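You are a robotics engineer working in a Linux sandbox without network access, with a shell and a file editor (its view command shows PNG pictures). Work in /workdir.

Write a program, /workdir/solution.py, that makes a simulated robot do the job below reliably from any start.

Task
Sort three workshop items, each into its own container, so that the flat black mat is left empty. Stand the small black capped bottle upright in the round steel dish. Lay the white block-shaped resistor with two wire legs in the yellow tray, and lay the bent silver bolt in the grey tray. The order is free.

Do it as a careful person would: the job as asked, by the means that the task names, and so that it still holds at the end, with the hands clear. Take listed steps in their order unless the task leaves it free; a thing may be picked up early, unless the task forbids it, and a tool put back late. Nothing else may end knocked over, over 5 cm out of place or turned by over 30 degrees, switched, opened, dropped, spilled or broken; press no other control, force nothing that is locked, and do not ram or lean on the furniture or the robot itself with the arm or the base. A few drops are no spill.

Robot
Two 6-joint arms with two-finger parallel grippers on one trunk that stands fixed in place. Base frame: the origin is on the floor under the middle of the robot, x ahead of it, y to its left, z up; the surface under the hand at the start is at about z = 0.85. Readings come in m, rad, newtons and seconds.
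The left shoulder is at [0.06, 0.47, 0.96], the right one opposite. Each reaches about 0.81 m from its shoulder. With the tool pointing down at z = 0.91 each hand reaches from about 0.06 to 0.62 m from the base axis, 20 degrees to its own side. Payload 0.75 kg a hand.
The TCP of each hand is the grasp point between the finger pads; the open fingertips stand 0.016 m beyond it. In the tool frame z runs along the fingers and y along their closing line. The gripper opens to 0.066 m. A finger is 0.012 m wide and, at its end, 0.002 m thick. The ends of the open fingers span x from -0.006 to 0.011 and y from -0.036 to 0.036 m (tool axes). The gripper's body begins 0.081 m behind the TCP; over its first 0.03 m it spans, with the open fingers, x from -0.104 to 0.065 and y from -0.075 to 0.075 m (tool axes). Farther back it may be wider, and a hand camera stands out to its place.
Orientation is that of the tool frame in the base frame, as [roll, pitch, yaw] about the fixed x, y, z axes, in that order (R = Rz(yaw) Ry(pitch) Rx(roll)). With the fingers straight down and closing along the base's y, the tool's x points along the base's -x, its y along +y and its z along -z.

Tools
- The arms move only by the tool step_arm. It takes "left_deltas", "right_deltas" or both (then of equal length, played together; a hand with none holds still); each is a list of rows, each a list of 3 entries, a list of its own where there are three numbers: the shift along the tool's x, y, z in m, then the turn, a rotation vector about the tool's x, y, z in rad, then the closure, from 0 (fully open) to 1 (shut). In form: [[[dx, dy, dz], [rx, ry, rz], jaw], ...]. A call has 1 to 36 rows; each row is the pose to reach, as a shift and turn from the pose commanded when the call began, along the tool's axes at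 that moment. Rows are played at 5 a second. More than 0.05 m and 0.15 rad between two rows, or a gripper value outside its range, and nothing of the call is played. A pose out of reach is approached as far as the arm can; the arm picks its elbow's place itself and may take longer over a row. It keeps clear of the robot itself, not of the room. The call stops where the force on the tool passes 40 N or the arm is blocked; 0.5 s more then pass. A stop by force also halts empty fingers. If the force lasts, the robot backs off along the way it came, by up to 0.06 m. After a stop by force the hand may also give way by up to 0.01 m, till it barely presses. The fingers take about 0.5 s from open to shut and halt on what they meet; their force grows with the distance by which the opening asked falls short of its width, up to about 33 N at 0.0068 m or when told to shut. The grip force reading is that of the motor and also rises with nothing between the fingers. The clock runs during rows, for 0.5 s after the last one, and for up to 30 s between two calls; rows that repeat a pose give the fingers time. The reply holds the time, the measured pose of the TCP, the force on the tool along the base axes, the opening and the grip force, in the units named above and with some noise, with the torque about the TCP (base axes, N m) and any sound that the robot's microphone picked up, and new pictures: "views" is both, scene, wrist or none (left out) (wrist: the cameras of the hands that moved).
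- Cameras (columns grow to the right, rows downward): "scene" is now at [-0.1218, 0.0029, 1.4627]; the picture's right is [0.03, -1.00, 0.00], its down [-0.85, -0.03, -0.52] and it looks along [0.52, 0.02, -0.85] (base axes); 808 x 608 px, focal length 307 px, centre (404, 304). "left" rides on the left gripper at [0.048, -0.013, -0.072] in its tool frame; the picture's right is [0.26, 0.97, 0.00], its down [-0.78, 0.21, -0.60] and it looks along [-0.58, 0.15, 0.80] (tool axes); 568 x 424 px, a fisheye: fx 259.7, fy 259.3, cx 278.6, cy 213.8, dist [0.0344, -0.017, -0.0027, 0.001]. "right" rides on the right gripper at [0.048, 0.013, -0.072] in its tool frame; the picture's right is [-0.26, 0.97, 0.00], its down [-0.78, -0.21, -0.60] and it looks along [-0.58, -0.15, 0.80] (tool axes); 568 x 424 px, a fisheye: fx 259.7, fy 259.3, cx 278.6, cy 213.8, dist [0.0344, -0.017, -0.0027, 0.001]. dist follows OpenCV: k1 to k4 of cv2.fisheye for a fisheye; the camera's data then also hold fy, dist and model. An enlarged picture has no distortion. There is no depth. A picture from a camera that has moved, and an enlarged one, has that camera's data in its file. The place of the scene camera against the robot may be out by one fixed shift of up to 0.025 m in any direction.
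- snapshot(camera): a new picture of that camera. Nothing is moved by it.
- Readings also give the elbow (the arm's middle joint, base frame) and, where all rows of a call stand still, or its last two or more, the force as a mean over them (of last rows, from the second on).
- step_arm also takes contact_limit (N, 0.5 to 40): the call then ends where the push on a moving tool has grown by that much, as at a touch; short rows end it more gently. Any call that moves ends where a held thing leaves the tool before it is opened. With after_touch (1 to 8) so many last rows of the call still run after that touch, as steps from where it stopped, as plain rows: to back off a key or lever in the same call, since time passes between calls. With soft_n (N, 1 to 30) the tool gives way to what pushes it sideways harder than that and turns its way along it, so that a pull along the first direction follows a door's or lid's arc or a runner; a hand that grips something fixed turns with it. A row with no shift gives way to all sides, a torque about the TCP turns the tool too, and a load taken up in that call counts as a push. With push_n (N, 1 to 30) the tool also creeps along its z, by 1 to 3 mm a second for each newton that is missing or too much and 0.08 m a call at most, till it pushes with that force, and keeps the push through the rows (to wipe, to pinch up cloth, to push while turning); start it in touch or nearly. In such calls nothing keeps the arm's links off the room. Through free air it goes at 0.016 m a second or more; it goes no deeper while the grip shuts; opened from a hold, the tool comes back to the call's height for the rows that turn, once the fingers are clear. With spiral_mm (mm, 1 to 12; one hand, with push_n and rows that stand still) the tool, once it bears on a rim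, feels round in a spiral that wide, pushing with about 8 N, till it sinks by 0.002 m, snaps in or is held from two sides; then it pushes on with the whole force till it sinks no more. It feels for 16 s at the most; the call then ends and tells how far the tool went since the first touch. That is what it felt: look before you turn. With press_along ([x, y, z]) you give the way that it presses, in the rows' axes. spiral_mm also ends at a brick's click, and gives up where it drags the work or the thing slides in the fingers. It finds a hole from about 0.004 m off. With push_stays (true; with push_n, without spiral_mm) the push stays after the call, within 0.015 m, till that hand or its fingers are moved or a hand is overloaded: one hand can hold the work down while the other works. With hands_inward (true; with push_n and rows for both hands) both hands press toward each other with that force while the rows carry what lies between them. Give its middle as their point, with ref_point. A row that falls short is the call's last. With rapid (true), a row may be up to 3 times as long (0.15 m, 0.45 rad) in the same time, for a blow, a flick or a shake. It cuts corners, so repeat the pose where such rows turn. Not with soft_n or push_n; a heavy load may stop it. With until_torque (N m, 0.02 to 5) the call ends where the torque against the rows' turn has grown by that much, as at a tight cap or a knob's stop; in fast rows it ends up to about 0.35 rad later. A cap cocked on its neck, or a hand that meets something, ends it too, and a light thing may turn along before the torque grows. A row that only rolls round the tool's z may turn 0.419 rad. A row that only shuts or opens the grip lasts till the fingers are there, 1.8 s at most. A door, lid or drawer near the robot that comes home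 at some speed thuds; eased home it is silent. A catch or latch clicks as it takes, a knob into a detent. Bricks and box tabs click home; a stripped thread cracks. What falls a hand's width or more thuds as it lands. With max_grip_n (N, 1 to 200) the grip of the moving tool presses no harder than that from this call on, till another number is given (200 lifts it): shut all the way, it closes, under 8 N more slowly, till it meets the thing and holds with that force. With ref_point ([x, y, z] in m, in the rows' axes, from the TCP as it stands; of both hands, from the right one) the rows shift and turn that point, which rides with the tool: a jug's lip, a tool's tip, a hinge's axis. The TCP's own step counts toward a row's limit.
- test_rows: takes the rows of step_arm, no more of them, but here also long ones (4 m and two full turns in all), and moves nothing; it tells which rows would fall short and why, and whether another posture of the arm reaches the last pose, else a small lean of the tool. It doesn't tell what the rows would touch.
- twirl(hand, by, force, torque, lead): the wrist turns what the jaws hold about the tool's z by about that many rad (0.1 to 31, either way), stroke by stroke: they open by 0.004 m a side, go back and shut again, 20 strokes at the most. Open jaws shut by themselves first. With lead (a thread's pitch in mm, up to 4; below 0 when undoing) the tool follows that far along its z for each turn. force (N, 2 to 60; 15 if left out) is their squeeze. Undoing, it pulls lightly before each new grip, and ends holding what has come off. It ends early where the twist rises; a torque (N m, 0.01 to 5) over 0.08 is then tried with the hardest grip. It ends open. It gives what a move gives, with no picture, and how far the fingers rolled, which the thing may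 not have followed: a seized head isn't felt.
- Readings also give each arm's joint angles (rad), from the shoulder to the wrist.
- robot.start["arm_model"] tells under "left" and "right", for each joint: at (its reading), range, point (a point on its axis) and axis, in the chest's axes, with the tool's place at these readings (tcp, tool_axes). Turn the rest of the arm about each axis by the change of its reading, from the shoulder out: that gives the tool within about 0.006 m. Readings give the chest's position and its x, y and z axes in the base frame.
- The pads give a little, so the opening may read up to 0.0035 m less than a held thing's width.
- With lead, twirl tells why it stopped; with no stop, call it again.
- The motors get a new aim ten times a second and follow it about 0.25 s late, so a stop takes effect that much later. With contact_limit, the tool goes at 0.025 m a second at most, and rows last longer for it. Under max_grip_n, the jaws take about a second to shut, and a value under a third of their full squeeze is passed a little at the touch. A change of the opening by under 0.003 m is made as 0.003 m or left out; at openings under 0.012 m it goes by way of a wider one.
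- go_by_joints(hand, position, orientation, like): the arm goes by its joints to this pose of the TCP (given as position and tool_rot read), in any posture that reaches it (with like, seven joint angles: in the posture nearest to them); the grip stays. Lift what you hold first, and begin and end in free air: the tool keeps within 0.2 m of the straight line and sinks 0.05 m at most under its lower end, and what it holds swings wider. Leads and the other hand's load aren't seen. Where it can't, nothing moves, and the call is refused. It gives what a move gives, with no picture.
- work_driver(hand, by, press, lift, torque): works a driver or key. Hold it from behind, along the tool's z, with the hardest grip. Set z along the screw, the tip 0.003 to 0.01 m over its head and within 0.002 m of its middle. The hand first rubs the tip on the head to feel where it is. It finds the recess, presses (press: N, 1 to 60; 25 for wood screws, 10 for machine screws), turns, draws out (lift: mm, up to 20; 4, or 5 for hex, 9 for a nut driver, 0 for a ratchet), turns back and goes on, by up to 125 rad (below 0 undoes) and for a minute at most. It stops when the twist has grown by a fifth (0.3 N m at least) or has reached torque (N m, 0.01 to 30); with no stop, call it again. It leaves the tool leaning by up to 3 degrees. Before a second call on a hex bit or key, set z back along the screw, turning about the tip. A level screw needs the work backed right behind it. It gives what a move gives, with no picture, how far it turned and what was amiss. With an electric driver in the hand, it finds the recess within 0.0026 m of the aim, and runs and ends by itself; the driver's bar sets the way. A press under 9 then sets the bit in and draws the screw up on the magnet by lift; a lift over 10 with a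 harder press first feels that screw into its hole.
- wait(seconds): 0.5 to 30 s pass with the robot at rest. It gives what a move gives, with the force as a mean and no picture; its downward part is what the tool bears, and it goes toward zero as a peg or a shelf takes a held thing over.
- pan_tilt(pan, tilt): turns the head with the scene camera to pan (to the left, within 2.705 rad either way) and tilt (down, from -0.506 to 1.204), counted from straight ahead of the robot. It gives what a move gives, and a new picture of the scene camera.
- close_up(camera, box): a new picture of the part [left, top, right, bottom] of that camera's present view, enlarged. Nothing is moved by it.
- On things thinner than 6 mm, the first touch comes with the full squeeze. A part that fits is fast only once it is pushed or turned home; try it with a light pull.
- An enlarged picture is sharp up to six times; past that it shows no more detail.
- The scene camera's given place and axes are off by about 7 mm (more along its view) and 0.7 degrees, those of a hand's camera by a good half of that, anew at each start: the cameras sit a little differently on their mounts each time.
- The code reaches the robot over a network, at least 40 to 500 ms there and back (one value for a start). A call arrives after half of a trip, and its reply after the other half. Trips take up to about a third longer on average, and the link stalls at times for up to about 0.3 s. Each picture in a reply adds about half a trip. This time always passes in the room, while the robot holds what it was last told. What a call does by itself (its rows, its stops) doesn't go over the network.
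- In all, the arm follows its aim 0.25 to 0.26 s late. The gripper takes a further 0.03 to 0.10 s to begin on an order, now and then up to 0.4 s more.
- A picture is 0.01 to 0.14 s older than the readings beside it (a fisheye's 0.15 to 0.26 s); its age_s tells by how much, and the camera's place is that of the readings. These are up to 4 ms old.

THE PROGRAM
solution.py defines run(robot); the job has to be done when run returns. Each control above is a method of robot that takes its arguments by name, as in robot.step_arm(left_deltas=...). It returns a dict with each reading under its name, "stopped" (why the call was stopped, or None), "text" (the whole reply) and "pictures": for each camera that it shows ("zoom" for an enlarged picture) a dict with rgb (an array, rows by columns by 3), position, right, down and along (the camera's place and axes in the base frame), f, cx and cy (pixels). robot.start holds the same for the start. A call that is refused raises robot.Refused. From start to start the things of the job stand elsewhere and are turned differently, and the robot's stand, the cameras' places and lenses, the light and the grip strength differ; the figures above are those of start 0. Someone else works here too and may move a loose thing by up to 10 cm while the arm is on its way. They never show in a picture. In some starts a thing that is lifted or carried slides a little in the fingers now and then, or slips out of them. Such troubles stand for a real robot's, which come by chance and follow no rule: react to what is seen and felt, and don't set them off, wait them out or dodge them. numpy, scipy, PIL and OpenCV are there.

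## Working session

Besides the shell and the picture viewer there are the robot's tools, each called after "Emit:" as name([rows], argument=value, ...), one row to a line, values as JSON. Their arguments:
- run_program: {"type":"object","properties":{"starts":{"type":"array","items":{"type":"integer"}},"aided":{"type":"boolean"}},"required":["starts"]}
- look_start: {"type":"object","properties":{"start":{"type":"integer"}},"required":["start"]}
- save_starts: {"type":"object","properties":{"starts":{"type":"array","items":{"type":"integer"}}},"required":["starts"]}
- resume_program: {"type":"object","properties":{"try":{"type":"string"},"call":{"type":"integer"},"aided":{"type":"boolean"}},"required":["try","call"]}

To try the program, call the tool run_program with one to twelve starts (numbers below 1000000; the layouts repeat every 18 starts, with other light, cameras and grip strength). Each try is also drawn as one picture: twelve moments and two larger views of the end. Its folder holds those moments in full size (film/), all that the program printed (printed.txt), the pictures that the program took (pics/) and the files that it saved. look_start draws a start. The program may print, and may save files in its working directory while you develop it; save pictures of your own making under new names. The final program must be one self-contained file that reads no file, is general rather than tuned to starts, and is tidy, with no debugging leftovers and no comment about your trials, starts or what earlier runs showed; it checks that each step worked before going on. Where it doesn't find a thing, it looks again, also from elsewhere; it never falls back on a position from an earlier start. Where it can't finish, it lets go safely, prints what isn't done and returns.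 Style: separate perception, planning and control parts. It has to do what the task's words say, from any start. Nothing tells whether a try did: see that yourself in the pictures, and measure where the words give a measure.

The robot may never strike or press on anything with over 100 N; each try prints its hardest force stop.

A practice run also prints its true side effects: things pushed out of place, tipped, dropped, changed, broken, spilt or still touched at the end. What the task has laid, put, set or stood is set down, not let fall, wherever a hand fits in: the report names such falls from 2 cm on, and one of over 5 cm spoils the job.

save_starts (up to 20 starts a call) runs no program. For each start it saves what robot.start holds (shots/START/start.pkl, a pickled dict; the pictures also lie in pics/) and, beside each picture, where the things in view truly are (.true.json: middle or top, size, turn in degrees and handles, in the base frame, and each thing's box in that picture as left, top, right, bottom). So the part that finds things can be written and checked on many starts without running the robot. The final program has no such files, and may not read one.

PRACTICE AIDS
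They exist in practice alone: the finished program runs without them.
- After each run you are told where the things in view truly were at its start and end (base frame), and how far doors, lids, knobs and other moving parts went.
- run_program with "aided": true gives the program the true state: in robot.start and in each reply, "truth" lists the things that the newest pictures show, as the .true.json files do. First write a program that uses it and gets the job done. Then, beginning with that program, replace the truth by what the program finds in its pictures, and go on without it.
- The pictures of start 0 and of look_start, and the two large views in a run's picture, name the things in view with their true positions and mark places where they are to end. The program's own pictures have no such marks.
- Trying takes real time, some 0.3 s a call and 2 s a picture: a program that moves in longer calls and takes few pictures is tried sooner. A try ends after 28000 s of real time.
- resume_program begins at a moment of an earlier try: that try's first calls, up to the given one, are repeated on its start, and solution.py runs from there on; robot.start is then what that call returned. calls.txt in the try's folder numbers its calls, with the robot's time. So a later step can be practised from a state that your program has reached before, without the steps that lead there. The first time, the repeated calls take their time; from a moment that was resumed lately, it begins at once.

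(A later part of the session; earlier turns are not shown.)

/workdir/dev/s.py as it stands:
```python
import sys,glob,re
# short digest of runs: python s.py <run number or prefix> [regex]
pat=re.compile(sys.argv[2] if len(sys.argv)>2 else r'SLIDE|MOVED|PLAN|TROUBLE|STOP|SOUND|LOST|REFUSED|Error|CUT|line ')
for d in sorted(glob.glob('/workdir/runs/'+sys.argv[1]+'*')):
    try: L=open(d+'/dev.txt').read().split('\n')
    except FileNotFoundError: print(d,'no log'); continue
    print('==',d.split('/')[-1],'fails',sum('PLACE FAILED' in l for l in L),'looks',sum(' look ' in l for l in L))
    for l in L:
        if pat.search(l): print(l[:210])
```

Emit:
run_program(starts=[96,97,98,99,100,101,102,103,104,105,106,107], aided=true)

```text
start 96: the program ran to its end; ended at 214 s after 117 calls; force stops 0; side effects: none; picture: runs/016_start96/film.png
truly, at the start (base frame, m): flux bottle middle [0.5, -0.02, 0.887], turned -90.0 degrees; dish top [0.438, 0.215, 0.864], turned 158.0 degrees; power resistor middle [0.397, -0.017, 0.863], turned 100.0 degrees; parts tray top [0.51, -0.23, 0.852], turned -90.0 degrees; bent bolt middle [0.45, -0.085, 0.863], turned -90.0 degrees; scrap tray top [0.403, -0.301, 0.852], turned -15.0 degrees; scrap tray middle [0.403, -0.301, 0.86], turned -15.0 degrees; capacitor middle [0.497, -0.202, 0.857], turned -98.0 degrees; parts tray middle [0.51, -0.23, 0.86], turned -90.0 degrees; flux bottle cap middle [0.5, -0.02, 0.911], turned -90.0 degrees; control knob middle [0.525, -0.258, 0.86], turned -90.0 degrees; capacitor middle [0.525, -0.2, 0.857], turned -85.0 degrees; new carbon filter middle [0.46, -0.05, 0.854], turned -90.0 degrees; steel parts dish middle [0.438, 0.215, 0.871], turned 158.0 degrees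; desoldering braid middle [0.611, -0.278, 0.854], turned 25.0 degrees; ribbon cable middle [0.569, 0.05, 0.866], turned to -0.0 degrees (shut 0.0, open 40.0)
truly, at the end (base frame, m): flux bottle middle [0.434, 0.213, 0.892], turned -61.0 degrees; dish top [0.438, 0.215, 0.864], turned 158.0 degrees; power resistor middle [0.516, -0.23, 0.856], turned 84.0 degrees; parts tray top [0.51, -0.23, 0.852], turned -90.0 degrees; bent bolt middle [0.402, -0.305, 0.856], turned -108.0 degrees; scrap tray top [0.403, -0.301, 0.852], turned -15.0 degrees; scrap tray middle [0.403, -0.301, 0.86], turned -15.0 degrees; case lid middle [0.465, 0.68, 0.853], turned -78.0 degrees; board brush middle [0.466, -0.69, 0.858], turned -10.0 degrees; brass wool middle [0.588, -0.585, 0.871], slid to -0.0 (shut 0.0, open 0.012); flux bottle cap middle [0.434, 0.213, 0.916], turned -61.0 degrees; brass standoff middle [0.494, -0.254, 0.854], turned -70.0 degrees; brass wool pot middle [0.588, -0.585, 0.865], turned -90.0 degrees; control knob middle [0.525, -0.258, 0.86], turned -90.0 degrees; parts tray middle [0.51, -0.23, 0.86], turned -90.0 degrees; steel parts dish middle [0.438, 0.215, 0.871], turned 158.0 degrees
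truly, parts that move: ribbon cable turns from 0 (shut) to 40 (open) degrees: -0 at the start, -0 to -0 on the way, -0 at the end; brass wool slides from 0 (shut) to 12 (open) mm: -0 at the start, -0 to -0 on the way, -0 at the end; output board turns from 0 (shut) to 40 (open) degrees: 0 at the start, 0 to 0 on the way, 0 at the end; ribbon cable turns from 0 (shut) to 40 (open) degrees: -0 at the start, -0 to -0 on the way, -0 at the end; ribbon cable turns from 0 (shut) to 40 (open) degrees: -0 at the start, -0 to -0 on the way, -0 at the end; wire loom turns from 0 (shut) to 40 (open) degrees: -0 at the start, -0 to -0 on the way, -0 at the end; wire loom turns from 0 (shut) to 40 (open) degrees: 0 at the start, 0 to 0 on the way, 0 at the end; wire loom turns from 0 (shut) to 40 (open) degrees: 0 at the start, 0 to 0 on the way, 0 at the end
Done: all three items are in their containers.

start 97: the program ran to its end; ended at 189 s after 119 calls; force stops 0; side effects: none; picture: runs/016_start97/film.png
truly, at the start (base frame, m): flux bottle middle [0.45, 0.18, 0.887], turned -90.0 degrees; dish top [0.32, 0.4, 0.864], turned 176.0 degrees; power resistor middle [0.354, 0.164, 0.863], turned -63.0 degrees; parts tray top [0.411, 0.012, 0.852], turned 78.0 degrees; bent bolt middle [0.441, 0.116, 0.863], turned -76.0 degrees; scrap tray top [0.29, 0.022, 0.852], turned 158.0 degrees; scrap tray middle [0.29, 0.022, 0.86], turned 158.0 degrees; capacitor middle [0.39, -0.014, 0.857], turned 83.0 degrees; control knob middle [0.402, 0.042, 0.86], turned 78.0 degrees; parts tray middle [0.411, 0.012, 0.86], turned 78.0 degrees; capacitor middle [0.418, -0.018, 0.857], turned 70.0 degrees; brass standoff middle [0.432, 0.032, 0.854], turned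 98.0 degrees; steel parts dish middle [0.32, 0.4, 0.871], turned 176.0 degrees; new carbon filter middle [0.41, 0.15, 0.854], turned -90.0 degrees; flux bottle cap middle [0.45, 0.18, 0.911], turned -90.0 degrees; desoldering braid middle [0.561, -0.078, 0.854], turned 25.0 degrees
truly, at the end (base frame, m): flux bottle middle [0.318, 0.401, 0.892], turned -69.0 degrees; dish top [0.32, 0.4, 0.864], turned 176.0 degrees; power resistor middle [0.415, 0.013, 0.856], turned -107.0 degrees; parts tray top [0.411, 0.012, 0.852], turned 78.0 degrees; bent bolt middle [0.288, 0.018, 0.856], turned -113.0 degrees; scrap tray top [0.291, 0.021, 0.852], turned 158.0 degrees; flux bottle cap middle [0.318, 0.401, 0.916], turned -69.0 degrees; steel parts dish middle [0.32, 0.4, 0.871], turned 176.0 degrees; board brush middle [0.416, -0.49, 0.858], turned -10.0 degrees; spliced wire middle [0.52, -0.522, 0.852], turned -82.0 degrees; battery middle [0.542, 0.442, 0.857], turned 7.0 degrees; battery middle [0.538, 0.412, 0.857], turned -10.0 degrees; brass wool middle [0.538, -0.385, 0.871], slid to -0.0 (shut 0.0, open 0.012); brass wool pot middle [0.538, -0.385, 0.865], turned -90.0 degrees; used carbon filter middle [0.616, -0.61, 0.954], turned -90.0 degrees; probe lead middle [0.587, 0.545, 0.863]
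truly, parts that move: brass wool slides from 0 (shut) to 12 (open) mm: -0 at the start, -0 to -0 on the way, -0 at the end; fume fan switch turns from -12 (shut) to 12 (open) degrees: -12 at the start, -12 to -12 on the way, -12 at the end; ribbon cable turns from 0 (shut) to 40 (open) degrees: -0 at the start, -0 to -0 on the way, -0 at the end; wire loom turns from 0 (shut) to 40 (open) degrees: -0 at the start, -0 to -0 on the way, -0 at the end; wire loom turns from 0 (shut) to 40 (open) degrees: 0 at the start, 0 to 0 on the way, 0 at the end; wire loom turns from 0 (shut) to 40 (open) degrees: 0 at the start, 0 to 0 on the way, 0 at the end; wire loom turns from 0 (shut) to 40 (open) degrees: 0 at the start, 0 to 0 on the way, 0 at the end; output board turns from 0 (shut) to 40 (open) degrees: 0 at the start, 0 to 0 on the way, 0 at the end
Looking again: the resistor is no longer where it was.
Looking again: the resistor is out of reach.
Done: all three items are in their containers.

start 98: the program ran to its end; ended at 257 s after 158 calls; force stops 0; side effects: none; picture: runs/016_start98/film.png
truly, at the start (base frame, m): flux bottle middle [0.4, 0.18, 0.887], turned -90.0 degrees; dish top [0.288, 0.382, 0.864], turned 99.0 degrees; power resistor middle [0.325, 0.175, 0.863], turned -90.0 degrees; parts tray top [0.338, -0.153, 0.852], turned -43.0 degrees; bent bolt middle [0.35, 0.115, 0.863], turned -90.0 degrees; scrap tray top [0.374, -0.01, 0.852], turned -118.0 degrees; board brush middle [0.366, -0.49, 0.858], turned -10.0 degrees; flux bottle cap middle [0.4, 0.18, 0.911], turned -90.0 degrees; spliced wire middle [0.47, -0.521, 0.852], turned -82.0 degrees; brass wool middle [0.488, -0.385, 0.871], slid to -0.0 (shut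 0.0, open 0.012); ribbon cable middle [0.51, 0.212, 0.911], turned to -0.0 degrees (shut 0.0, open 40.0); brass wool pot middle [0.488, -0.385, 0.865], turned -90.0 degrees; ribbon cable middle [0.469, 0.25, 0.866], turned to -0.0 degrees (shut 0.0, open 40.0); ribbon cable middle [0.529, 0.208, 0.91], turned to 0.0 degrees (shut 0.0, open 40.0); used carbon filter middle [0.566, -0.61, 0.954], turned -90.0 degrees; ribbon cable middle [0.546, 0.207, 0.904], turned to -0.0 degrees (shut 0.0, open 40.0)
truly, at the end (base frame, m): flux bottle middle [0.282, 0.382, 0.892], turned -60.0 degrees; dish top [0.288, 0.382, 0.864], turned 99.0 degrees; power resistor middle [0.342, -0.154, 0.856], turned 136.0 degrees; parts tray top [0.338, -0.153, 0.852], turned -43.0 degrees; bent bolt middle [0.375, -0.012, 0.856], turned -31.0 degrees; scrap tray top [0.374, -0.01, 0.852], turned -118.0 degrees; flux bottle cap middle [0.282, 0.382, 0.916], turned -60.0 degrees; board brush middle [0.366, -0.49, 0.858], turned -10.0 degrees; steel parts dish middle [0.288, 0.382, 0.871], turned 99.0 degrees; spliced wire middle [0.47, -0.521, 0.852], turned -82.0 degrees; used carbon filter middle [0.566, -0.61, 0.954], turned -90.0 degrees; brass wool middle [0.488, -0.385, 0.871], slid to -0.0 (shut 0.0, open 0.012); battery middle [0.492, 0.442, 0.857], turned 7.0 degrees; battery middle [0.488, 0.412, 0.857], turned -10.0 degrees; brass wool pot middle [0.488, -0.385, 0.865], turned -90.0 degrees; probe lead middle [0.537, 0.545, 0.863]
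truly, parts that move: brass wool slides from 0 (shut) to 12 (open) mm: -0 at the start, -0 to -0 on the way, -0 at the end; ribbon cable turns from 0 (shut) to 40 (open) degrees: -0 at the start, -0 to -0 on the way, -0 at the end; ribbon cable turns from 0 (shut) to 40 (open) degrees: -0 at the start, -0 to -0 on the way, -0 at the end; ribbon cable turns from 0 (shut) to 40 (open) degrees: 0 at the start, 0 to 0 on the way, 0 at the end; ribbon cable turns from 0 (shut) to 40 (open) degrees: -0 at the start, -0 to -0 on the way, -0 at the end; fume fan switch turns from -12 (shut) to 12 (open) degrees: -12 at the start, -12 to -12 on the way, -12 at the end; ribbon cable turns from 0 (shut) to 40 (open) degrees: -0 at the start, -0 to -0 on the way, -0 at the end; wire loom turns from 0 (shut) to 40 (open) degrees: -0 at the start, -0 to -0 on the way, -0 at the end
Looking again: the resistor is no longer where it was.
Done: all three items are in their containers.

start 99: the program ran to its end; ended at 302 s after 148 calls; force stops 0; side effects: none; picture: runs/016_start99/film.png
truly, at the start (base frame, m): flux bottle middle [0.45, 0.08, 0.887], turned -90.0 degrees; dish top [0.344, 0.213, 0.864], turned -166.0 degrees; power resistor middle [0.384, 0.087, 0.863], turned 139.0 degrees; parts tray top [0.461, -0.187, 0.852], turned 95.0 degrees; bent bolt middle [0.4, 0.015, 0.863], turned -90.0 degrees; scrap tray top [0.305, -0.232, 0.852], turned -34.0 degrees; scrap tray middle [0.305, -0.232, 0.86], turned -34.0 degrees; flux bottle cap middle [0.45, 0.08, 0.911], turned -90.0 degrees; control knob middle [0.444, -0.16, 0.86], turned 95.0 degrees; steel parts dish middle [0.344, 0.213, 0.871], turned -166.0 degrees; new carbon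 filter middle [0.41, 0.05, 0.854], turned -90.0 degrees; capacitor middle [0.448, -0.218, 0.857], turned 100.0 degrees; parts tray middle [0.461, -0.187, 0.86], turned 95.0 degrees; capacitor middle [0.476, -0.214, 0.857], turned 87.0 degrees; desoldering braid middle [0.561, -0.178, 0.854], turned 25.0 degrees; ribbon cable middle [0.519, 0.15, 0.866], turned to -0.0 degrees (shut 0.0, open 40.0)
truly, at the end (base frame, m): flux bottle middle [0.342, 0.217, 0.892], turned -89.0 degrees; dish top [0.344, 0.213, 0.864], turned -166.0 degrees; power resistor middle [0.465, -0.183, 0.856], turned 89.0 degrees; parts tray top [0.461, -0.187, 0.852], turned 95.0 degrees; bent bolt middle [0.308, -0.231, 0.856], turned 54.0 degrees; scrap tray top [0.305, -0.232, 0.852], turned -34.0 degrees; board brush middle [0.416, -0.59, 0.858], turned -10.0 degrees; brass wool middle [0.538, -0.485, 0.871], slid to -0.0 (shut 0.0, open 0.012); brass wool pot middle [0.538, -0.485, 0.865], turned -90.0 degrees; scrap tray middle [0.305, -0.232, 0.86], turned -34.0 degrees; case lid middle [0.415, 0.78, 0.853], turned -78.0 degrees; spliced wire middle [0.52, -0.621, 0.852], turned -82.0 degrees; flux bottle cap middle [0.342, 0.217, 0.916], turned -89.0 degrees; probe lead middle [0.587, 0.595, 0.863]; probe lead middle [0.587, 0.445, 0.863]; steel parts dish middle [0.344, 0.213, 0.871], turned -166.0 degrees
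truly, parts that move: ribbon cable turns from 0 (shut) to 40 (open) degrees: -0 at the start, -0 to -0 on the way, -0 at the end; brass wool slides from 0 (shut) to 12 (open) mm: -0 at the start, -0 to -0 on the way, -0 at the end; output board turns from 0 (shut) to 40 (open) degrees: 0 at the start, 0 to 0 on the way, 0 at the end; ribbon cable turns from 0 (shut) to 40 (open) degrees: -0 at the start, -0 to -0 on the way, -0 at the end; ribbon cable turns from 0 (shut) to 40 (open) degrees: -0 at the start, -0 to -0 on the way, -0 at the end; wire loom turns from 0 (shut) to 40 (open) degrees: -0 at the start, -0 to -0 on the way, -0 at the end; wire loom turns from 0 (shut) to 40 (open) degrees: 0 at the start, 0 to 0 on the way, 0 at the end; wire loom turns from 0 (shut) to 40 (open) degrees: 0 at the start, 0 to 0 on the way, 0 at the end
Done: all three items are in their containers.

start 100: the program ran to its end; ended at 206 s after 125 calls; force stops 0; side effects: none; picture: runs/016_start100/film.png
truly, at the start (base frame, m): flux bottle middle [0.4, -0.02, 0.887], turned -90.0 degrees; dish top [0.298, 0.195, 0.864], turned 147.0 degrees; power resistor middle [0.325, -0.025, 0.863], turned -90.0 degrees; parts tray top [0.413, -0.21, 0.852], turned 92.0 degrees; bent bolt middle [0.35, -0.085, 0.863], turned -90.0 degrees; scrap tray top [0.35, -0.348, 0.852], turned -96.0 degrees; flux bottle cap middle [0.4, -0.02, 0.911], turned -90.0 degrees; control knob middle [0.397, -0.183, 0.86], turned 92.0 degrees; capacitor middle [0.399, -0.241, 0.857], turned 97.0 degrees; parts tray middle [0.413, -0.21, 0.86], turned 92.0 degrees; capacitor middle [0.427, -0.238, 0.857], turned 84.0 degrees; brass standoff middle [0.428, -0.185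, 0.854], turned 112.0 degrees; new carbon filter middle [0.36, -0.05, 0.854], turned -90.0 degrees; scrap tray middle [0.35, -0.348, 0.86], turned -96.0 degrees; steel parts dish middle [0.298, 0.195, 0.871], turned 147.0 degrees; desoldering braid middle [0.511, -0.278, 0.854], turned 25.0 degrees
truly, at the end (base frame, m): flux bottle middle [0.306, 0.201, 0.892], turned -74.0 degrees; dish top [0.298, 0.195, 0.864], turned 147.0 degrees; power resistor middle [0.416, -0.205, 0.856], turned -93.0 degrees; parts tray top [0.413, -0.21, 0.852], turned 92.0 degrees; bent bolt middle [0.356, -0.35, 0.856], turned -6.0 degrees; scrap tray top [0.35, -0.348, 0.852], turned -96.0 degrees; board brush middle [0.366, -0.69, 0.858], turned -10.0 degrees; case lid middle [0.365, 0.68, 0.853], turned -78.0 degrees; scrap tray middle [0.35, -0.348, 0.86], turned -96.0 degrees; brass wool middle [0.488, -0.585, 0.871], slid to -0.0 (shut 0.0, open 0.012); brass wool pot middle [0.488, -0.585, 0.865], turned -90.0 degrees; flux bottle cap middle [0.306, 0.201, 0.916], turned -74.0 degrees; probe lead middle [0.537, 0.495, 0.863]; spliced wire middle [0.47, -0.721, 0.852], turned -82.0 degrees; solder dispenser middle [0.556, -0.455, 0.858], turned 10.0 degrees; lamp board middle [0.515, -0.38, 0.859], turned -86.0 degrees
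truly, parts that move: output board turns from 0 (shut) to 40 (open) degrees: 0 at the start, 0 to 0 on the way, 0 at the end; brass wool slides from 0 (shut) to 12 (open) mm: -0 at the start, -0 to -0 on the way, -0 at the end; ribbon cable turns from 0 (shut) to 40 (open) degrees: -0 at the start, -0 to -0 on the way, -0 at the end; ribbon cable turns from 0 (shut) to 40 (open) degrees: -0 at the start, -0 to -0 on the way, -0 at the end; ribbon cable turns from 0 (shut) to 40 (open) degrees: -0 at the start, -0 to -0 on the way, -0 at the end; mode dial turns from 0 (shut) to 270 (open) degrees: 0 at the start, 0 to 0 on the way, 0 at the end; wire loom turns from 0 (shut) to 40 (open) degrees: -0 at the start, -0 to -0 on the way, -0 at the end; wire loom turns from 0 (shut) to 40 (open) degrees: 0 at the start, 0 to 0 on the way, 0 at the end
Looking again: the resistor is no longer where it was.
Done: all three items are in their containers.

start 101: the program ran to its end; ended at 215 s after 118 calls; force stops 0; side effects: none; picture: runs/016_start101/film.png
truly, at the start (base frame, m): flux bottle middle [0.4, -0.02, 0.887], turned -90.0 degrees; dish top [0.299, 0.181, 0.864], turned -22.0 degrees; power resistor middle [0.32, -0.02, 0.863], turned -53.0 degrees; parts tray top [0.395, -0.19, 0.852], turned 81.0 degrees; bent bolt middle [0.35, -0.085, 0.863], turned -90.0 degrees; scrap tray top [0.378, -0.328, 0.852], turned 29.0 degrees; flux bottle cap middle [0.4, -0.02, 0.911], turned -90.0 degrees; steel parts dish middle [0.299, 0.181, 0.871], turned -22.0 degrees; control knob middle [0.385, -0.16, 0.86], turned 81.0 degrees; capacitor middle [0.375, -0.217, 0.857], turned 86.0 degrees; parts tray middle [0.395, -0.19, 0.86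], turned 81.0 degrees; capacitor middle [0.403, -0.22, 0.857], turned 73.0 degrees; new carbon filter middle [0.36, -0.05, 0.854], turned -90.0 degrees; brass standoff middle [0.414, -0.169, 0.854], turned 101.0 degrees; ribbon cable middle [0.469, 0.05, 0.866], turned to -0.0 degrees (shut 0.0, open 40.0); scrap tray middle [0.378, -0.328, 0.86], turned 29.0 degrees
truly, at the end (base frame, m): flux bottle middle [0.291, 0.19, 0.892], turned -91.0 degrees; dish top [0.299, 0.181, 0.864], turned -22.0 degrees; power resistor middle [0.398, -0.188, 0.856], turned -99.0 degrees; parts tray top [0.395, -0.19, 0.852], turned 81.0 degrees; bent bolt middle [0.377, -0.333, 0.856], turned -64.0 degrees; scrap tray top [0.378, -0.328, 0.852], turned 29.0 degrees; case lid middle [0.365, 0.68, 0.853], turned -78.0 degrees; scrap tray middle [0.378, -0.328, 0.86], turned 29.0 degrees; brass wool middle [0.488, -0.585, 0.871], slid to -0.0 (shut 0.0, open 0.012); board brush middle [0.366, -0.69, 0.858], turned -10.0 degrees; brass wool pot middle [0.488, -0.585, 0.865], turned -90.0 degrees; probe lead middle [0.537, 0.495, 0.863]; solder dispenser middle [0.556, -0.455, 0.858], turned 10.0 degrees; lamp board middle [0.515, -0.38, 0.859], turned -86.0 degrees; spliced wire middle [0.47, -0.721, 0.852], turned -82.0 degrees; flux bottle cap middle [0.291, 0.19, 0.916], turned -91.0 degrees
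truly, parts that move: ribbon cable turns from 0 (shut) to 40 (open) degrees: -0 at the start, -0 to -0 on the way, -0 at the end; brass wool slides from 0 (shut) to 12 (open) mm: -0 at the start, -0 to -0 on the way, -0 at the end; output board turns from 0 (shut) to 40 (open) degrees: 0 at the start, 0 to 0 on the way, 0 at the end; ribbon cable turns from 0 (shut) to 40 (open) degrees: -0 at the start, -0 to -0 on the way, -0 at the end; ribbon cable turns from 0 (shut) to 40 (open) degrees: -0 at the start, -0 to -0 on the way, -0 at the end; wire loom turns from 0 (shut) to 40 (open) degrees: -0 at the start, -0 to -0 on the way, -0 at the end; wire loom turns from 0 (shut) to 40 (open) degrees: 0 at the start, 0 to 0 on the way, 0 at the end; wire loom turns from 0 (shut) to 40 (open) degrees: 0 at the start, 0 to 0 on the way, 0 at the end
Done: all three items are in their containers.

start 102: the program ran to its end; ended at 238 s after 123 calls; force stops 0; side effects: none; picture: runs/016_start102/film.png
truly, at the start (base frame, m): flux bottle middle [0.4, -0.02, 0.887], turned -90.0 degrees; dish top [0.309, 0.121, 0.864], turned -93.0 degrees; power resistor middle [0.33, -0.021, 0.863], turned -131.0 degrees; parts tray top [0.416, -0.178, 0.852], turned -13.0 degrees; bent bolt middle [0.35, -0.085, 0.863], turned -90.0 degrees; scrap tray top [0.274, -0.293, 0.852], turned -4.0 degrees; flux bottle cap middle [0.4, -0.02, 0.911], turned -90.0 degrees; steel parts dish middle [0.309, 0.121, 0.871], turned -93.0 degrees; new carbon filter middle [0.36, -0.05, 0.854], turned -90.0 degrees; scrap tray middle [0.274, -0.293, 0.86], turned -4.0 degrees; ribbon cable middle [0.469, 0.05, 0.866], turned to -0.0 degrees (shut 0.0, open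 40.0); ribbon cable middle [0.51, 0.012, 0.911], turned to -0.0 degrees (shut 0.0, open 40.0); capacitor middle [0.386, -0.184, 0.857], turned -21.0 degrees; parts tray middle [0.416, -0.178, 0.86], turned -13.0 degrees; capacitor middle [0.39, -0.156, 0.857], turned -8.0 degrees; brass standoff middle [0.436, -0.199, 0.854], turned 7.0 degrees
truly, at the end (base frame, m): flux bottle middle [0.307, 0.122, 0.892], turned -89.0 degrees; dish top [0.309, 0.121, 0.864], turned -93.0 degrees; power resistor middle [0.42, -0.181, 0.856], turned 168.0 degrees; parts tray top [0.416, -0.178, 0.852], turned -13.0 degrees; bent bolt middle [0.271, -0.298, 0.856], turned -94.0 degrees; scrap tray top [0.274, -0.293, 0.852], turned -4.0 degrees; board brush middle [0.366, -0.69, 0.858], turned -10.0 degrees; case lid middle [0.365, 0.68, 0.853], turned -78.0 degrees; brass wool middle [0.488, -0.585, 0.871], slid to -0.0 (shut 0.0, open 0.012); brass wool pot middle [0.488, -0.585, 0.865], turned -90.0 degrees; scrap tray middle [0.274, -0.293, 0.86], turned -4.0 degrees; probe lead middle [0.537, 0.495, 0.863]; spliced wire middle [0.47, -0.721, 0.852], turned -82.0 degrees; solder dispenser middle [0.556, -0.455, 0.858], turned 10.0 degrees; lamp board middle [0.515, -0.38, 0.859], turned -86.0 degrees; probe lead middle [0.537, 0.345, 0.863]
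truly, parts that move: ribbon cable turns from 0 (shut) to 40 (open) degrees: -0 at the start, -0 to -0 on the way, -0 at the end; ribbon cable turns from 0 (shut) to 40 (open) degrees: -0 at the start, -0 to -0 on the way, -0 at the end; brass wool slides from 0 (shut) to 12 (open) mm: -0 at the start, -0 to -0 on the way, -0 at the end; ribbon cable turns from 0 (shut) to 40 (open) degrees: -0 at the start, -0 to -0 on the way, -0 at the end; output board turns from 0 (shut) to 40 (open) degrees: 0 at the start, 0 to 0 on the way, 0 at the end; mode dial turns from 0 (shut) to 270 (open) degrees: 0 at the start, 0 to 0 on the way, 0 at the end; wire loom turns from 0 (shut) to 40 (open) degrees: -0 at the start, -0 to -0 on the way, -0 at the end; wire loom turns from 0 (shut) to 40 (open) degrees: 0 at the start, 0 to 0 on the way, 0 at the end
Done: all three items are in their containers.

start 103: the program ran to its end; ended at 216 s after 115 calls; force stops 0; side effects: none; picture: runs/016_start103/film.png
truly, at the start (base frame, m): flux bottle middle [0.45, 0.03, 0.887], turned -90.0 degrees; dish top [0.377, 0.162, 0.864], turned 6.0 degrees; power resistor middle [0.37, 0.029, 0.863], turned -137.0 degrees; parts tray top [0.358, -0.149, 0.852], turned 14.0 degrees; bent bolt middle [0.4, -0.035, 0.863], turned -90.0 degrees; scrap tray top [0.313, -0.264, 0.852], turned -152.0 degrees; steel parts dish middle [0.377, 0.162, 0.871], turned 6.0 degrees; capacitor middle [0.334, -0.168, 0.857], turned 6.0 degrees; scrap tray middle [0.313, -0.264, 0.86], turned -152.0 degrees; flux bottle cap middle [0.45, 0.03, 0.911], turned -90.0 degrees; capacitor middle [0.325, -0.141, 0.857], turned 19.0 degrees; parts tray middle [0.358, -0.149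, 0.86], turned 14.0 degrees; brass standoff middle [0.385, -0.159, 0.854], turned 34.0 degrees; control knob middle [0.381, -0.128, 0.86], turned 14.0 degrees; new carbon filter middle [0.41, 0.0, 0.854], turned -90.0 degrees; ribbon cable middle [0.519, 0.1, 0.866], turned to -0.0 degrees (shut 0.0, open 40.0)
truly, at the end (base frame, m): flux bottle middle [0.379, 0.163, 0.892], turned -90.0 degrees; dish top [0.377, 0.162, 0.864], turned 6.0 degrees; power resistor middle [0.364, -0.147, 0.856], turned -172.0 degrees; parts tray top [0.358, -0.149, 0.852], turned 14.0 degrees; bent bolt middle [0.312, -0.264, 0.856], turned 113.0 degrees; scrap tray top [0.313, -0.264, 0.852], turned -152.0 degrees; board brush middle [0.416, -0.64, 0.858], turned -10.0 degrees; brass wool middle [0.538, -0.535, 0.871], slid to -0.0 (shut 0.0, open 0.012); scrap tray middle [0.313, -0.264, 0.86], turned -152.0 degrees; case lid middle [0.415, 0.73, 0.853], turned -78.0 degrees; brass wool pot middle [0.538, -0.535, 0.865], turned -90.0 degrees; spliced wire middle [0.52, -0.672, 0.852], turned -82.0 degrees; probe lead middle [0.587, 0.545, 0.863]; solder dispenser middle [0.606, -0.405, 0.858], turned 10.0 degrees; probe lead middle [0.587, 0.395, 0.863]; flux bottle cap middle [0.379, 0.163, 0.916], turned -90.0 degrees
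truly, parts that move: ribbon cable turns from 0 (shut) to 40 (open) degrees: -0 at the start, -0 to -0 on the way, -0 at the end; brass wool slides from 0 (shut) to 12 (open) mm: -0 at the start, -0 to -0 on the way, -0 at the end; output board turns from 0 (shut) to 40 (open) degrees: 0 at the start, 0 to 0 on the way, 0 at the end; wire loom turns from 0 (shut) to 40 (open) degrees: -0 at the start, -0 to -0 on the way, -0 at the end; wire loom turns from 0 (shut) to 40 (open) degrees: 0 at the start, 0 to 0 on the way, 0 at the end; wire loom turns from 0 (shut) to 40 (open) degrees: 0 at the start, 0 to 0 on the way, 0 at the end; ribbon cable turns from 0 (shut) to 40 (open) degrees: -0 at the start, -0 to -0 on the way, -0 at the end; ribbon cable turns from 0 (shut) to 40 (open) degrees: -0 at the start, -0 to -0 on the way, -0 at the end
Done: all three items are in their containers.

start 104: the program ran to its end; ended at 205 s after 117 calls; force stops 0; side effects: none; picture: runs/016_start104/film.png
truly, at the start (base frame, m): flux bottle middle [0.5, 0.03, 0.887], turned -90.0 degrees; dish top [0.407, 0.28, 0.864], turned 32.0 degrees; power resistor middle [0.413, -0.015, 0.863], turned 68.0 degrees; parts tray top [0.463, -0.122, 0.852], turned 170.0 degrees; bent bolt middle [0.485, -0.025, 0.863], turned -86.0 degrees; scrap tray top [0.379, -0.233, 0.852], turned -26.0 degrees; steel parts dish middle [0.407, 0.28, 0.871], turned 32.0 degrees; control knob middle [0.433, -0.132, 0.86], turned 170.0 degrees; scrap tray middle [0.379, -0.233, 0.86], turned -26.0 degrees; flux bottle cap middle [0.5, 0.03, 0.911], turned -90.0 degrees; brass standoff middle [0.442, -0.102, 0.854], turned -170.0 degrees; parts tray middle [0.463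, -0.122, 0.86], turned 170.0 degrees; new carbon filter middle [0.46, 0.0, 0.854], turned -90.0 degrees; capacitor middle [0.49, -0.142, 0.857], turned 175.0 degrees; capacitor middle [0.493, -0.114, 0.857], turned 162.0 degrees; ribbon cable middle [0.569, 0.1, 0.866], turned to -0.0 degrees (shut 0.0, open 40.0)
truly, at the end (base frame, m): flux bottle middle [0.408, 0.278, 0.892], turned -75.0 degrees; dish top [0.407, 0.28, 0.864], turned 32.0 degrees; power resistor middle [0.464, -0.123, 0.856], turned -10.0 degrees; parts tray top [0.463, -0.122, 0.852], turned 170.0 degrees; bent bolt middle [0.375, -0.235, 0.856], turned -120.0 degrees; scrap tray top [0.379, -0.233, 0.852], turned -26.0 degrees; flux bottle cap middle [0.408, 0.278, 0.916], turned -75.0 degrees; board brush middle [0.466, -0.64, 0.858], turned -10.0 degrees; steel parts dish middle [0.407, 0.28, 0.871], turned 32.0 degrees; case lid middle [0.465, 0.73, 0.853], turned -78.0 degrees; brass wool middle [0.588, -0.535, 0.871], slid to -0.0 (shut 0.0, open 0.012); scrap tray middle [0.379, -0.233, 0.86], turned -26.0 degrees; brass wool pot middle [0.588, -0.535, 0.865], turned -90.0 degrees; spliced wire middle [0.57, -0.672, 0.852], turned -82.0 degrees; probe lead middle [0.637, 0.545, 0.863]
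truly, parts that move: ribbon cable turns from 0 (shut) to 40 (open) degrees: -0 at the start, -0 to -0 on the way, -0 at the end; brass wool slides from 0 (shut) to 12 (open) mm: -0 at the start, -0 to -0 on the way, -0 at the end; wire loom turns from 0 (shut) to 40 (open) degrees: -0 at the start, -0 to -0 on the way, 0 at the end; mode dial turns from 0 (shut) to 270 (open) degrees: 0 at the start, 0 to 0 on the way, 0 at the end; output board turns from 0 (shut) to 40 (open) degrees: 0 at the start, 0 to 0 on the way, 0 at the end; wire loom turns from 0 (shut) to 40 (open) degrees: -0 at the start, -0 to -0 on the way, -0 at the end; wire loom turns from 0 (shut) to 40 (open) degrees: 0 at the start, 0 to 0 on the way, 0 at the end; ribbon cable turns from 0 (shut) to 40 (open) degrees: -0 at the start, -0 to -0 on the way, -0 at the end
Done: all three items are in their containers.

start 105: the program ran to its end; ended at 221 s after 114 calls; force stops 0; side effects: none; picture: runs/016_start105/film.png
truly, at the start (base frame, m): flux bottle middle [0.5, -0.02, 0.887], turned -90.0 degrees; dish top [0.378, 0.112, 0.864], turned -5.0 degrees; power resistor middle [0.414, -0.03, 0.863], turned -152.0 degrees; parts tray top [0.503, -0.181, 0.852], turned -80.0 degrees; bent bolt middle [0.45, -0.085, 0.863], turned -90.0 degrees; scrap tray top [0.384, -0.299, 0.852], turned -126.0 degrees; case lid middle [0.465, 0.68, 0.853], turned -78.0 degrees; scrap tray middle [0.384, -0.299, 0.86], turned -126.0 degrees; brass standoff middle [0.492, -0.208, 0.854], turned -60.0 degrees; capacitor middle [0.485, -0.156, 0.857], turned -88.0 degrees; parts tray middle [0.503, -0.181, 0.86], turned -80.0 degrees; control knob middle [0.523, -0.206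, 0.86], turned -80.0 degrees; capacitor middle [0.513, -0.149, 0.857], turned -75.0 degrees; flux bottle cap middle [0.5, -0.02, 0.911], turned -90.0 degrees; new carbon filter middle [0.46, -0.05, 0.854], turned -90.0 degrees; desoldering braid middle [0.611, -0.278, 0.854], turned 25.0 degrees
truly, at the end (base frame, m): flux bottle middle [0.383, 0.107, 0.892], turned -90.0 degrees; dish top [0.378, 0.112, 0.864], turned -5.0 degrees; power resistor middle [0.503, -0.182, 0.856], turned -80.0 degrees; parts tray top [0.503, -0.181, 0.852], turned -80.0 degrees; bent bolt middle [0.389, -0.307, 0.856], turned -39.0 degrees; scrap tray top [0.384, -0.299, 0.852], turned -126.0 degrees; scrap tray middle [0.384, -0.299, 0.86], turned -126.0 degrees; case lid middle [0.465, 0.68, 0.853], turned -78.0 degrees; board brush middle [0.466, -0.69, 0.858], turned -10.0 degrees; brass wool middle [0.588, -0.585, 0.871], slid to -0.0 (shut 0.0, open 0.012); brass wool pot middle [0.588, -0.585, 0.865], turned -90.0 degrees; probe lead middle [0.637, 0.495, 0.863]; spliced wire middle [0.57, -0.722, 0.852], turned -82.0 degrees; lamp board middle [0.615, -0.38, 0.859], turned -86.0 degrees; solder dispenser middle [0.656, -0.455, 0.858], turned 10.0 degrees; brass standoff middle [0.492, -0.208, 0.854], turned -60.0 degrees
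truly, parts that move: brass wool slides from 0 (shut) to 12 (open) mm: -0 at the start, -0 to -0 on the way, -0 at the end; ribbon cable turns from 0 (shut) to 40 (open) degrees: -0 at the start, -0 to -0 on the way, -0 at the end; output board turns from 0 (shut) to 40 (open) degrees: 0 at the start, 0 to 0 on the way, 0 at the end; wire loom turns from 0 (shut) to 40 (open) degrees: -0 at the start, -0 to -0 on the way, -0 at the end; wire loom turns from 0 (shut) to 40 (open) degrees: 0 at the start, 0 to 0 on the way, 0 at the end; mode dial turns from 0 (shut) to 270 (open) degrees: 0 at the start, 0 to 0 on the way, 0 at the end; ribbon cable turns from 0 (shut) to 40 (open) degrees: -0 at the start, -0 to -0 on the way, -0 at the end; ribbon cable turns from 0 (shut) to 40 (open) degrees: -0 at the start, -0 to -0 on the way, -0 at the end
Done: all three items are in their containers.

start 106: the program ran to its end; ended at 186 s after 118 calls; force stops 0; side effects: none; picture: runs/016_start106/film.png
truly, at the start (base frame, m): flux bottle middle [0.45, -0.02, 0.887], turned -90.0 degrees; dish top [0.411, 0.232, 0.864], turned -88.0 degrees; power resistor middle [0.383, -0.029, 0.863], turned 0.0 degrees; parts tray top [0.46, -0.23, 0.852], turned -90.0 degrees; bent bolt middle [0.4, -0.085, 0.863], turned -90.0 degrees; scrap tray top [0.348, -0.342, 0.852], turned -178.0 degrees; flux bottle cap middle [0.45, -0.02, 0.911], turned -90.0 degrees; new carbon filter middle [0.41, -0.05, 0.854], turned -90.0 degrees; scrap tray middle [0.348, -0.342, 0.86], turned -178.0 degrees; steel parts dish middle [0.411, 0.232, 0.871], turned -88.0 degrees; brass standoff middle [0.444, -0.254, 0.854], turned -70.0 degrees; capacitor middle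 [0.447, -0.202, 0.857], turned -98.0 degrees; parts tray middle [0.46, -0.23, 0.86], turned -90.0 degrees; control knob middle [0.475, -0.258, 0.86], turned -90.0 degrees; capacitor middle [0.475, -0.2, 0.857], turned -85.0 degrees; ribbon cable middle [0.519, 0.05, 0.866], turned to -0.0 degrees (shut 0.0, open 40.0)
truly, at the end (base frame, m): flux bottle middle [0.412, 0.228, 0.892], turned -74.0 degrees; dish top [0.411, 0.232, 0.864], turned -88.0 degrees; power resistor middle [0.464, -0.23, 0.856], turned 91.0 degrees; parts tray top [0.46, -0.23, 0.852], turned -90.0 degrees; bent bolt middle [0.345, -0.346, 0.856], turned -90.0 degrees; scrap tray top [0.348, -0.342, 0.852], turned -178.0 degrees; scrap tray middle [0.348, -0.342, 0.86], turned -178.0 degrees; case lid middle [0.415, 0.68, 0.853], turned -78.0 degrees; board brush middle [0.416, -0.69, 0.858], turned -10.0 degrees; brass wool middle [0.538, -0.585, 0.871], slid to -0.0 (shut 0.0, open 0.012); brass wool pot middle [0.538, -0.585, 0.865], turned -90.0 degrees; brass standoff middle [0.444, -0.254, 0.854], turned -70.0 degrees; flux bottle cap middle [0.412, 0.228, 0.916], turned -74.0 degrees; control knob middle [0.475, -0.258, 0.86], turned -90.0 degrees; probe lead middle [0.587, 0.495, 0.863]; lamp board middle [0.565, -0.38, 0.859], turned -86.0 degrees
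truly, parts that move: ribbon cable turns from 0 (shut) to 40 (open) degrees: -0 at the start, -0 to -0 on the way, -0 at the end; brass wool slides from 0 (shut) to 12 (open) mm: -0 at the start, -0 to -0 on the way, -0 at the end; output board turns from 0 (shut) to 40 (open) degrees: 0 at the start, 0 to 0 on the way, 0 at the end; ribbon cable turns from 0 (shut) to 40 (open) degrees: -0 at the start, -0 to -0 on the way, -0 at the end; ribbon cable turns from 0 (shut) to 40 (open) degrees: -0 at the start, -0 to -0 on the way, -0 at the end; wire loom turns from 0 (shut) to 40 (open) degrees: -0 at the start, -0 to -0 on the way, -0 at the end; wire loom turns from 0 (shut) to 40 (open) degrees: 0 at the start, 0 to 0 on the way, 0 at the end; mode dial turns from 0 (shut) to 270 (open) degrees: 0 at the start, 0 to 0 on the way, 0 at the end
Done: all three items are in their containers.

start 107: the program ran to its end; ended at 246 s after 128 calls; force stops 0; side effects: none; picture: runs/016_start107/film.png
truly, at the start (base frame, m): flux bottle middle [0.4, -0.02, 0.887], turned -90.0 degrees; dish top [0.299, 0.215, 0.864], turned -34.0 degrees; power resistor middle [0.325, -0.025, 0.863], turned -90.0 degrees; parts tray top [0.396, -0.311, 0.852], turned -168.0 degrees; bent bolt middle [0.35, -0.085, 0.863], turned -90.0 degrees; scrap tray top [0.235, -0.331, 0.852], turned 167.0 degrees; flux bottle cap middle [0.4, -0.02, 0.911], turned -90.0 degrees; capacitor middle [0.429, -0.32, 0.857], turned -163.0 degrees; parts tray middle [0.396, -0.311, 0.86], turned -168.0 degrees; capacitor middle [0.421, -0.293, 0.857], turned -176.0 degrees; control knob middle [0.372, -0.332, 0.86], turned -168.0 degrees; brass standoff middle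 [0.369, -0.301, 0.854], turned -148.0 degrees; desoldering braid middle [0.511, -0.278, 0.854], turned 25.0 degrees; new carbon filter middle [0.36, -0.05, 0.854], turned -90.0 degrees; lamp board middle [0.515, -0.38, 0.859], turned -86.0 degrees; ribbon cable middle [0.469, 0.05, 0.866], turned to -0.0 degrees (shut 0.0, open 40.0)
truly, at the end (base frame, m): flux bottle middle [0.29, 0.227, 0.892], turned -74.0 degrees; dish top [0.299, 0.215, 0.864], turned -34.0 degrees; power resistor middle [0.39, -0.314, 0.856], turned -168.0 degrees; parts tray top [0.396, -0.311, 0.852], turned -168.0 degrees; bent bolt middle [0.238, -0.327, 0.856], turned 75.0 degrees; scrap tray top [0.235, -0.331, 0.852], turned 167.0 degrees; scrap tray middle [0.235, -0.331, 0.86], turned 167.0 degrees; case lid middle [0.365, 0.68, 0.853], turned -78.0 degrees; board brush middle [0.366, -0.69, 0.858], turned -10.0 degrees; control knob middle [0.372, -0.332, 0.86], turned -168.0 degrees; brass wool middle [0.488, -0.585, 0.871], slid to -0.0 (shut 0.0, open 0.012); brass wool pot middle [0.488, -0.585, 0.865], turned -90.0 degrees; flux bottle cap middle [0.29, 0.227, 0.916], turned -74.0 degrees; brass standoff middle [0.369, -0.301, 0.854], turned -148.0 degrees; parts tray middle [0.396, -0.311, 0.86], turned -168.0 degrees; capacitor middle [0.429, -0.32, 0.857], turned -163.0 degrees
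truly, parts that move: ribbon cable turns from 0 (shut) to 40 (open) degrees: -0 at the start, -0 to -0 on the way, -0 at the end; brass wool slides from 0 (shut) to 12 (open) mm: -0 at the start, -0 to -0 on the way, -0 at the end; ribbon cable turns from 0 (shut) to 40 (open) degrees: -0 at the start, -0 to -0 on the way, -0 at the end; ribbon cable turns from 0 (shut) to 40 (open) degrees: -0 at the start, -0 to -0 on the way, -0 at the end; ribbon cable turns from 0 (shut) to 40 (open) degrees: 0 at the start, 0 to 0 on the way, 0 at the end; wire loom turns from 0 (shut) to 40 (open) degrees: 0 at the start, 0 to 0 on the way, 0 at the end; wire loom turns from 0 (shut) to 40 (open) degrees: -0 at the start, -0 to -0 on the way, -0 at the end; ribbon cable turns from 0 (shut) to 40 (open) degrees: -0 at the start, -0 to -0 on the way, -0 at the end
Looking again: the resistor lies otherwise than it seemed.
Done: all three items are in their containers.
```

```bash
cd /workdir; python dev/s.py 016 'SLIDE|MOVED|TROUBLE|STOP|SOUND|REFUSED|Error|CUT|line |spot resis' | head -80
```

```text
== 016_start100 fails 0 looks 35
[86 146s]   spot resistor None
[87 146s] TROUBLE the resistor is no longer where it was
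[95 166s]   spot resistor 0 0.69 [ 0.1 -0.4  0. ]
== 016_start101 fails 0 looks 33
[92 174s]   spot resistor 0 0.67 [ 0.2 -0.4  0. ]
== 016_start102 fails 0 looks 34
[92 185s]   spot resistor 0 0.76 [ 0.2 -0.3  0. ]
== 016_start103 fails 0 looks 30
[86 170s]   spot resistor 0 0.72 [ 0.1 -0.2  0. ]
== 016_start104 fails 0 looks 32
[89 159s]   spot resistor 0 0.66 [ 0.1 -1.1  0. ]
== 016_start105 fails 0 looks 32
[85 172s]   spot resistor 0 0.83 [0.  0.1 0. ]
== 016_start106 fails 0 looks 31
[91 148s]   spot resistor 0 0.83 [-0.2 -0.2  0. ]
== 016_start107 fails 0 looks 35
[88 184s]   spot resistor 0 0.68 [ 35.8 -37.6   0. ]
[88 184s] TROUBLE the resistor lies otherwise than it seemed
[96 203s]   spot resistor 0 0.83 [ 0.  -0.4  0. ]
== 016_start96 fails 0 looks 32
[88 168s]   spot resistor 0 0.47 [ 0.6 -1.4  0. ]
== 016_start97 fails 2 looks 32
[22 46s] SLIDE bottle world [  0.9   3.6 -23.2] tool [ 0.   3.8 23.2] turn 5 tilt 0 1 op 34.3
[61 100s] SLIDE bolt world [  2.8 -10.3  -7.4] tool [-10.5  -2.    7.3] turn 5 tilt 0 3 op 6.1
[79 130s]   spot resistor None
[80 130s] TROUBLE the resistor is no longer where it was
[86 139s] TROUBLE the resistor is out of reach
[91 151s]   spot resistor 0 0.82 [0.1 0.6 0. ]
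== 016_start98 fails 0 looks 45
[85 148s]   spot resistor 0 0.84 [0.4 1.1 0. ]
[116 195s]   spot resistor None
[117 195s] TROUBLE the resistor is no longer where it was
[126 214s]   spot resistor 0 0.78 [ 0.1 -0.6  0. ]
[137 232s] SLIDE resistor world [ 1.3 -0.5 -5.2] tool [-0.2  0.5  5.4] turn 1 tilt 0 1 op 7.8
[138 232s] SLIDE resistor world [4.2 2.1 5.4] tool [-2.6  4.5 -5. ] turn 1 tilt 1 1 op 7.8
== 016_start99 fails 0 looks 39
[85 186s]   spot resistor 0 0.86 [0.3 0.2 0. ]
[115 246s]   spot resistor 0 0.85 [ 0.1 -1.   0. ]
```

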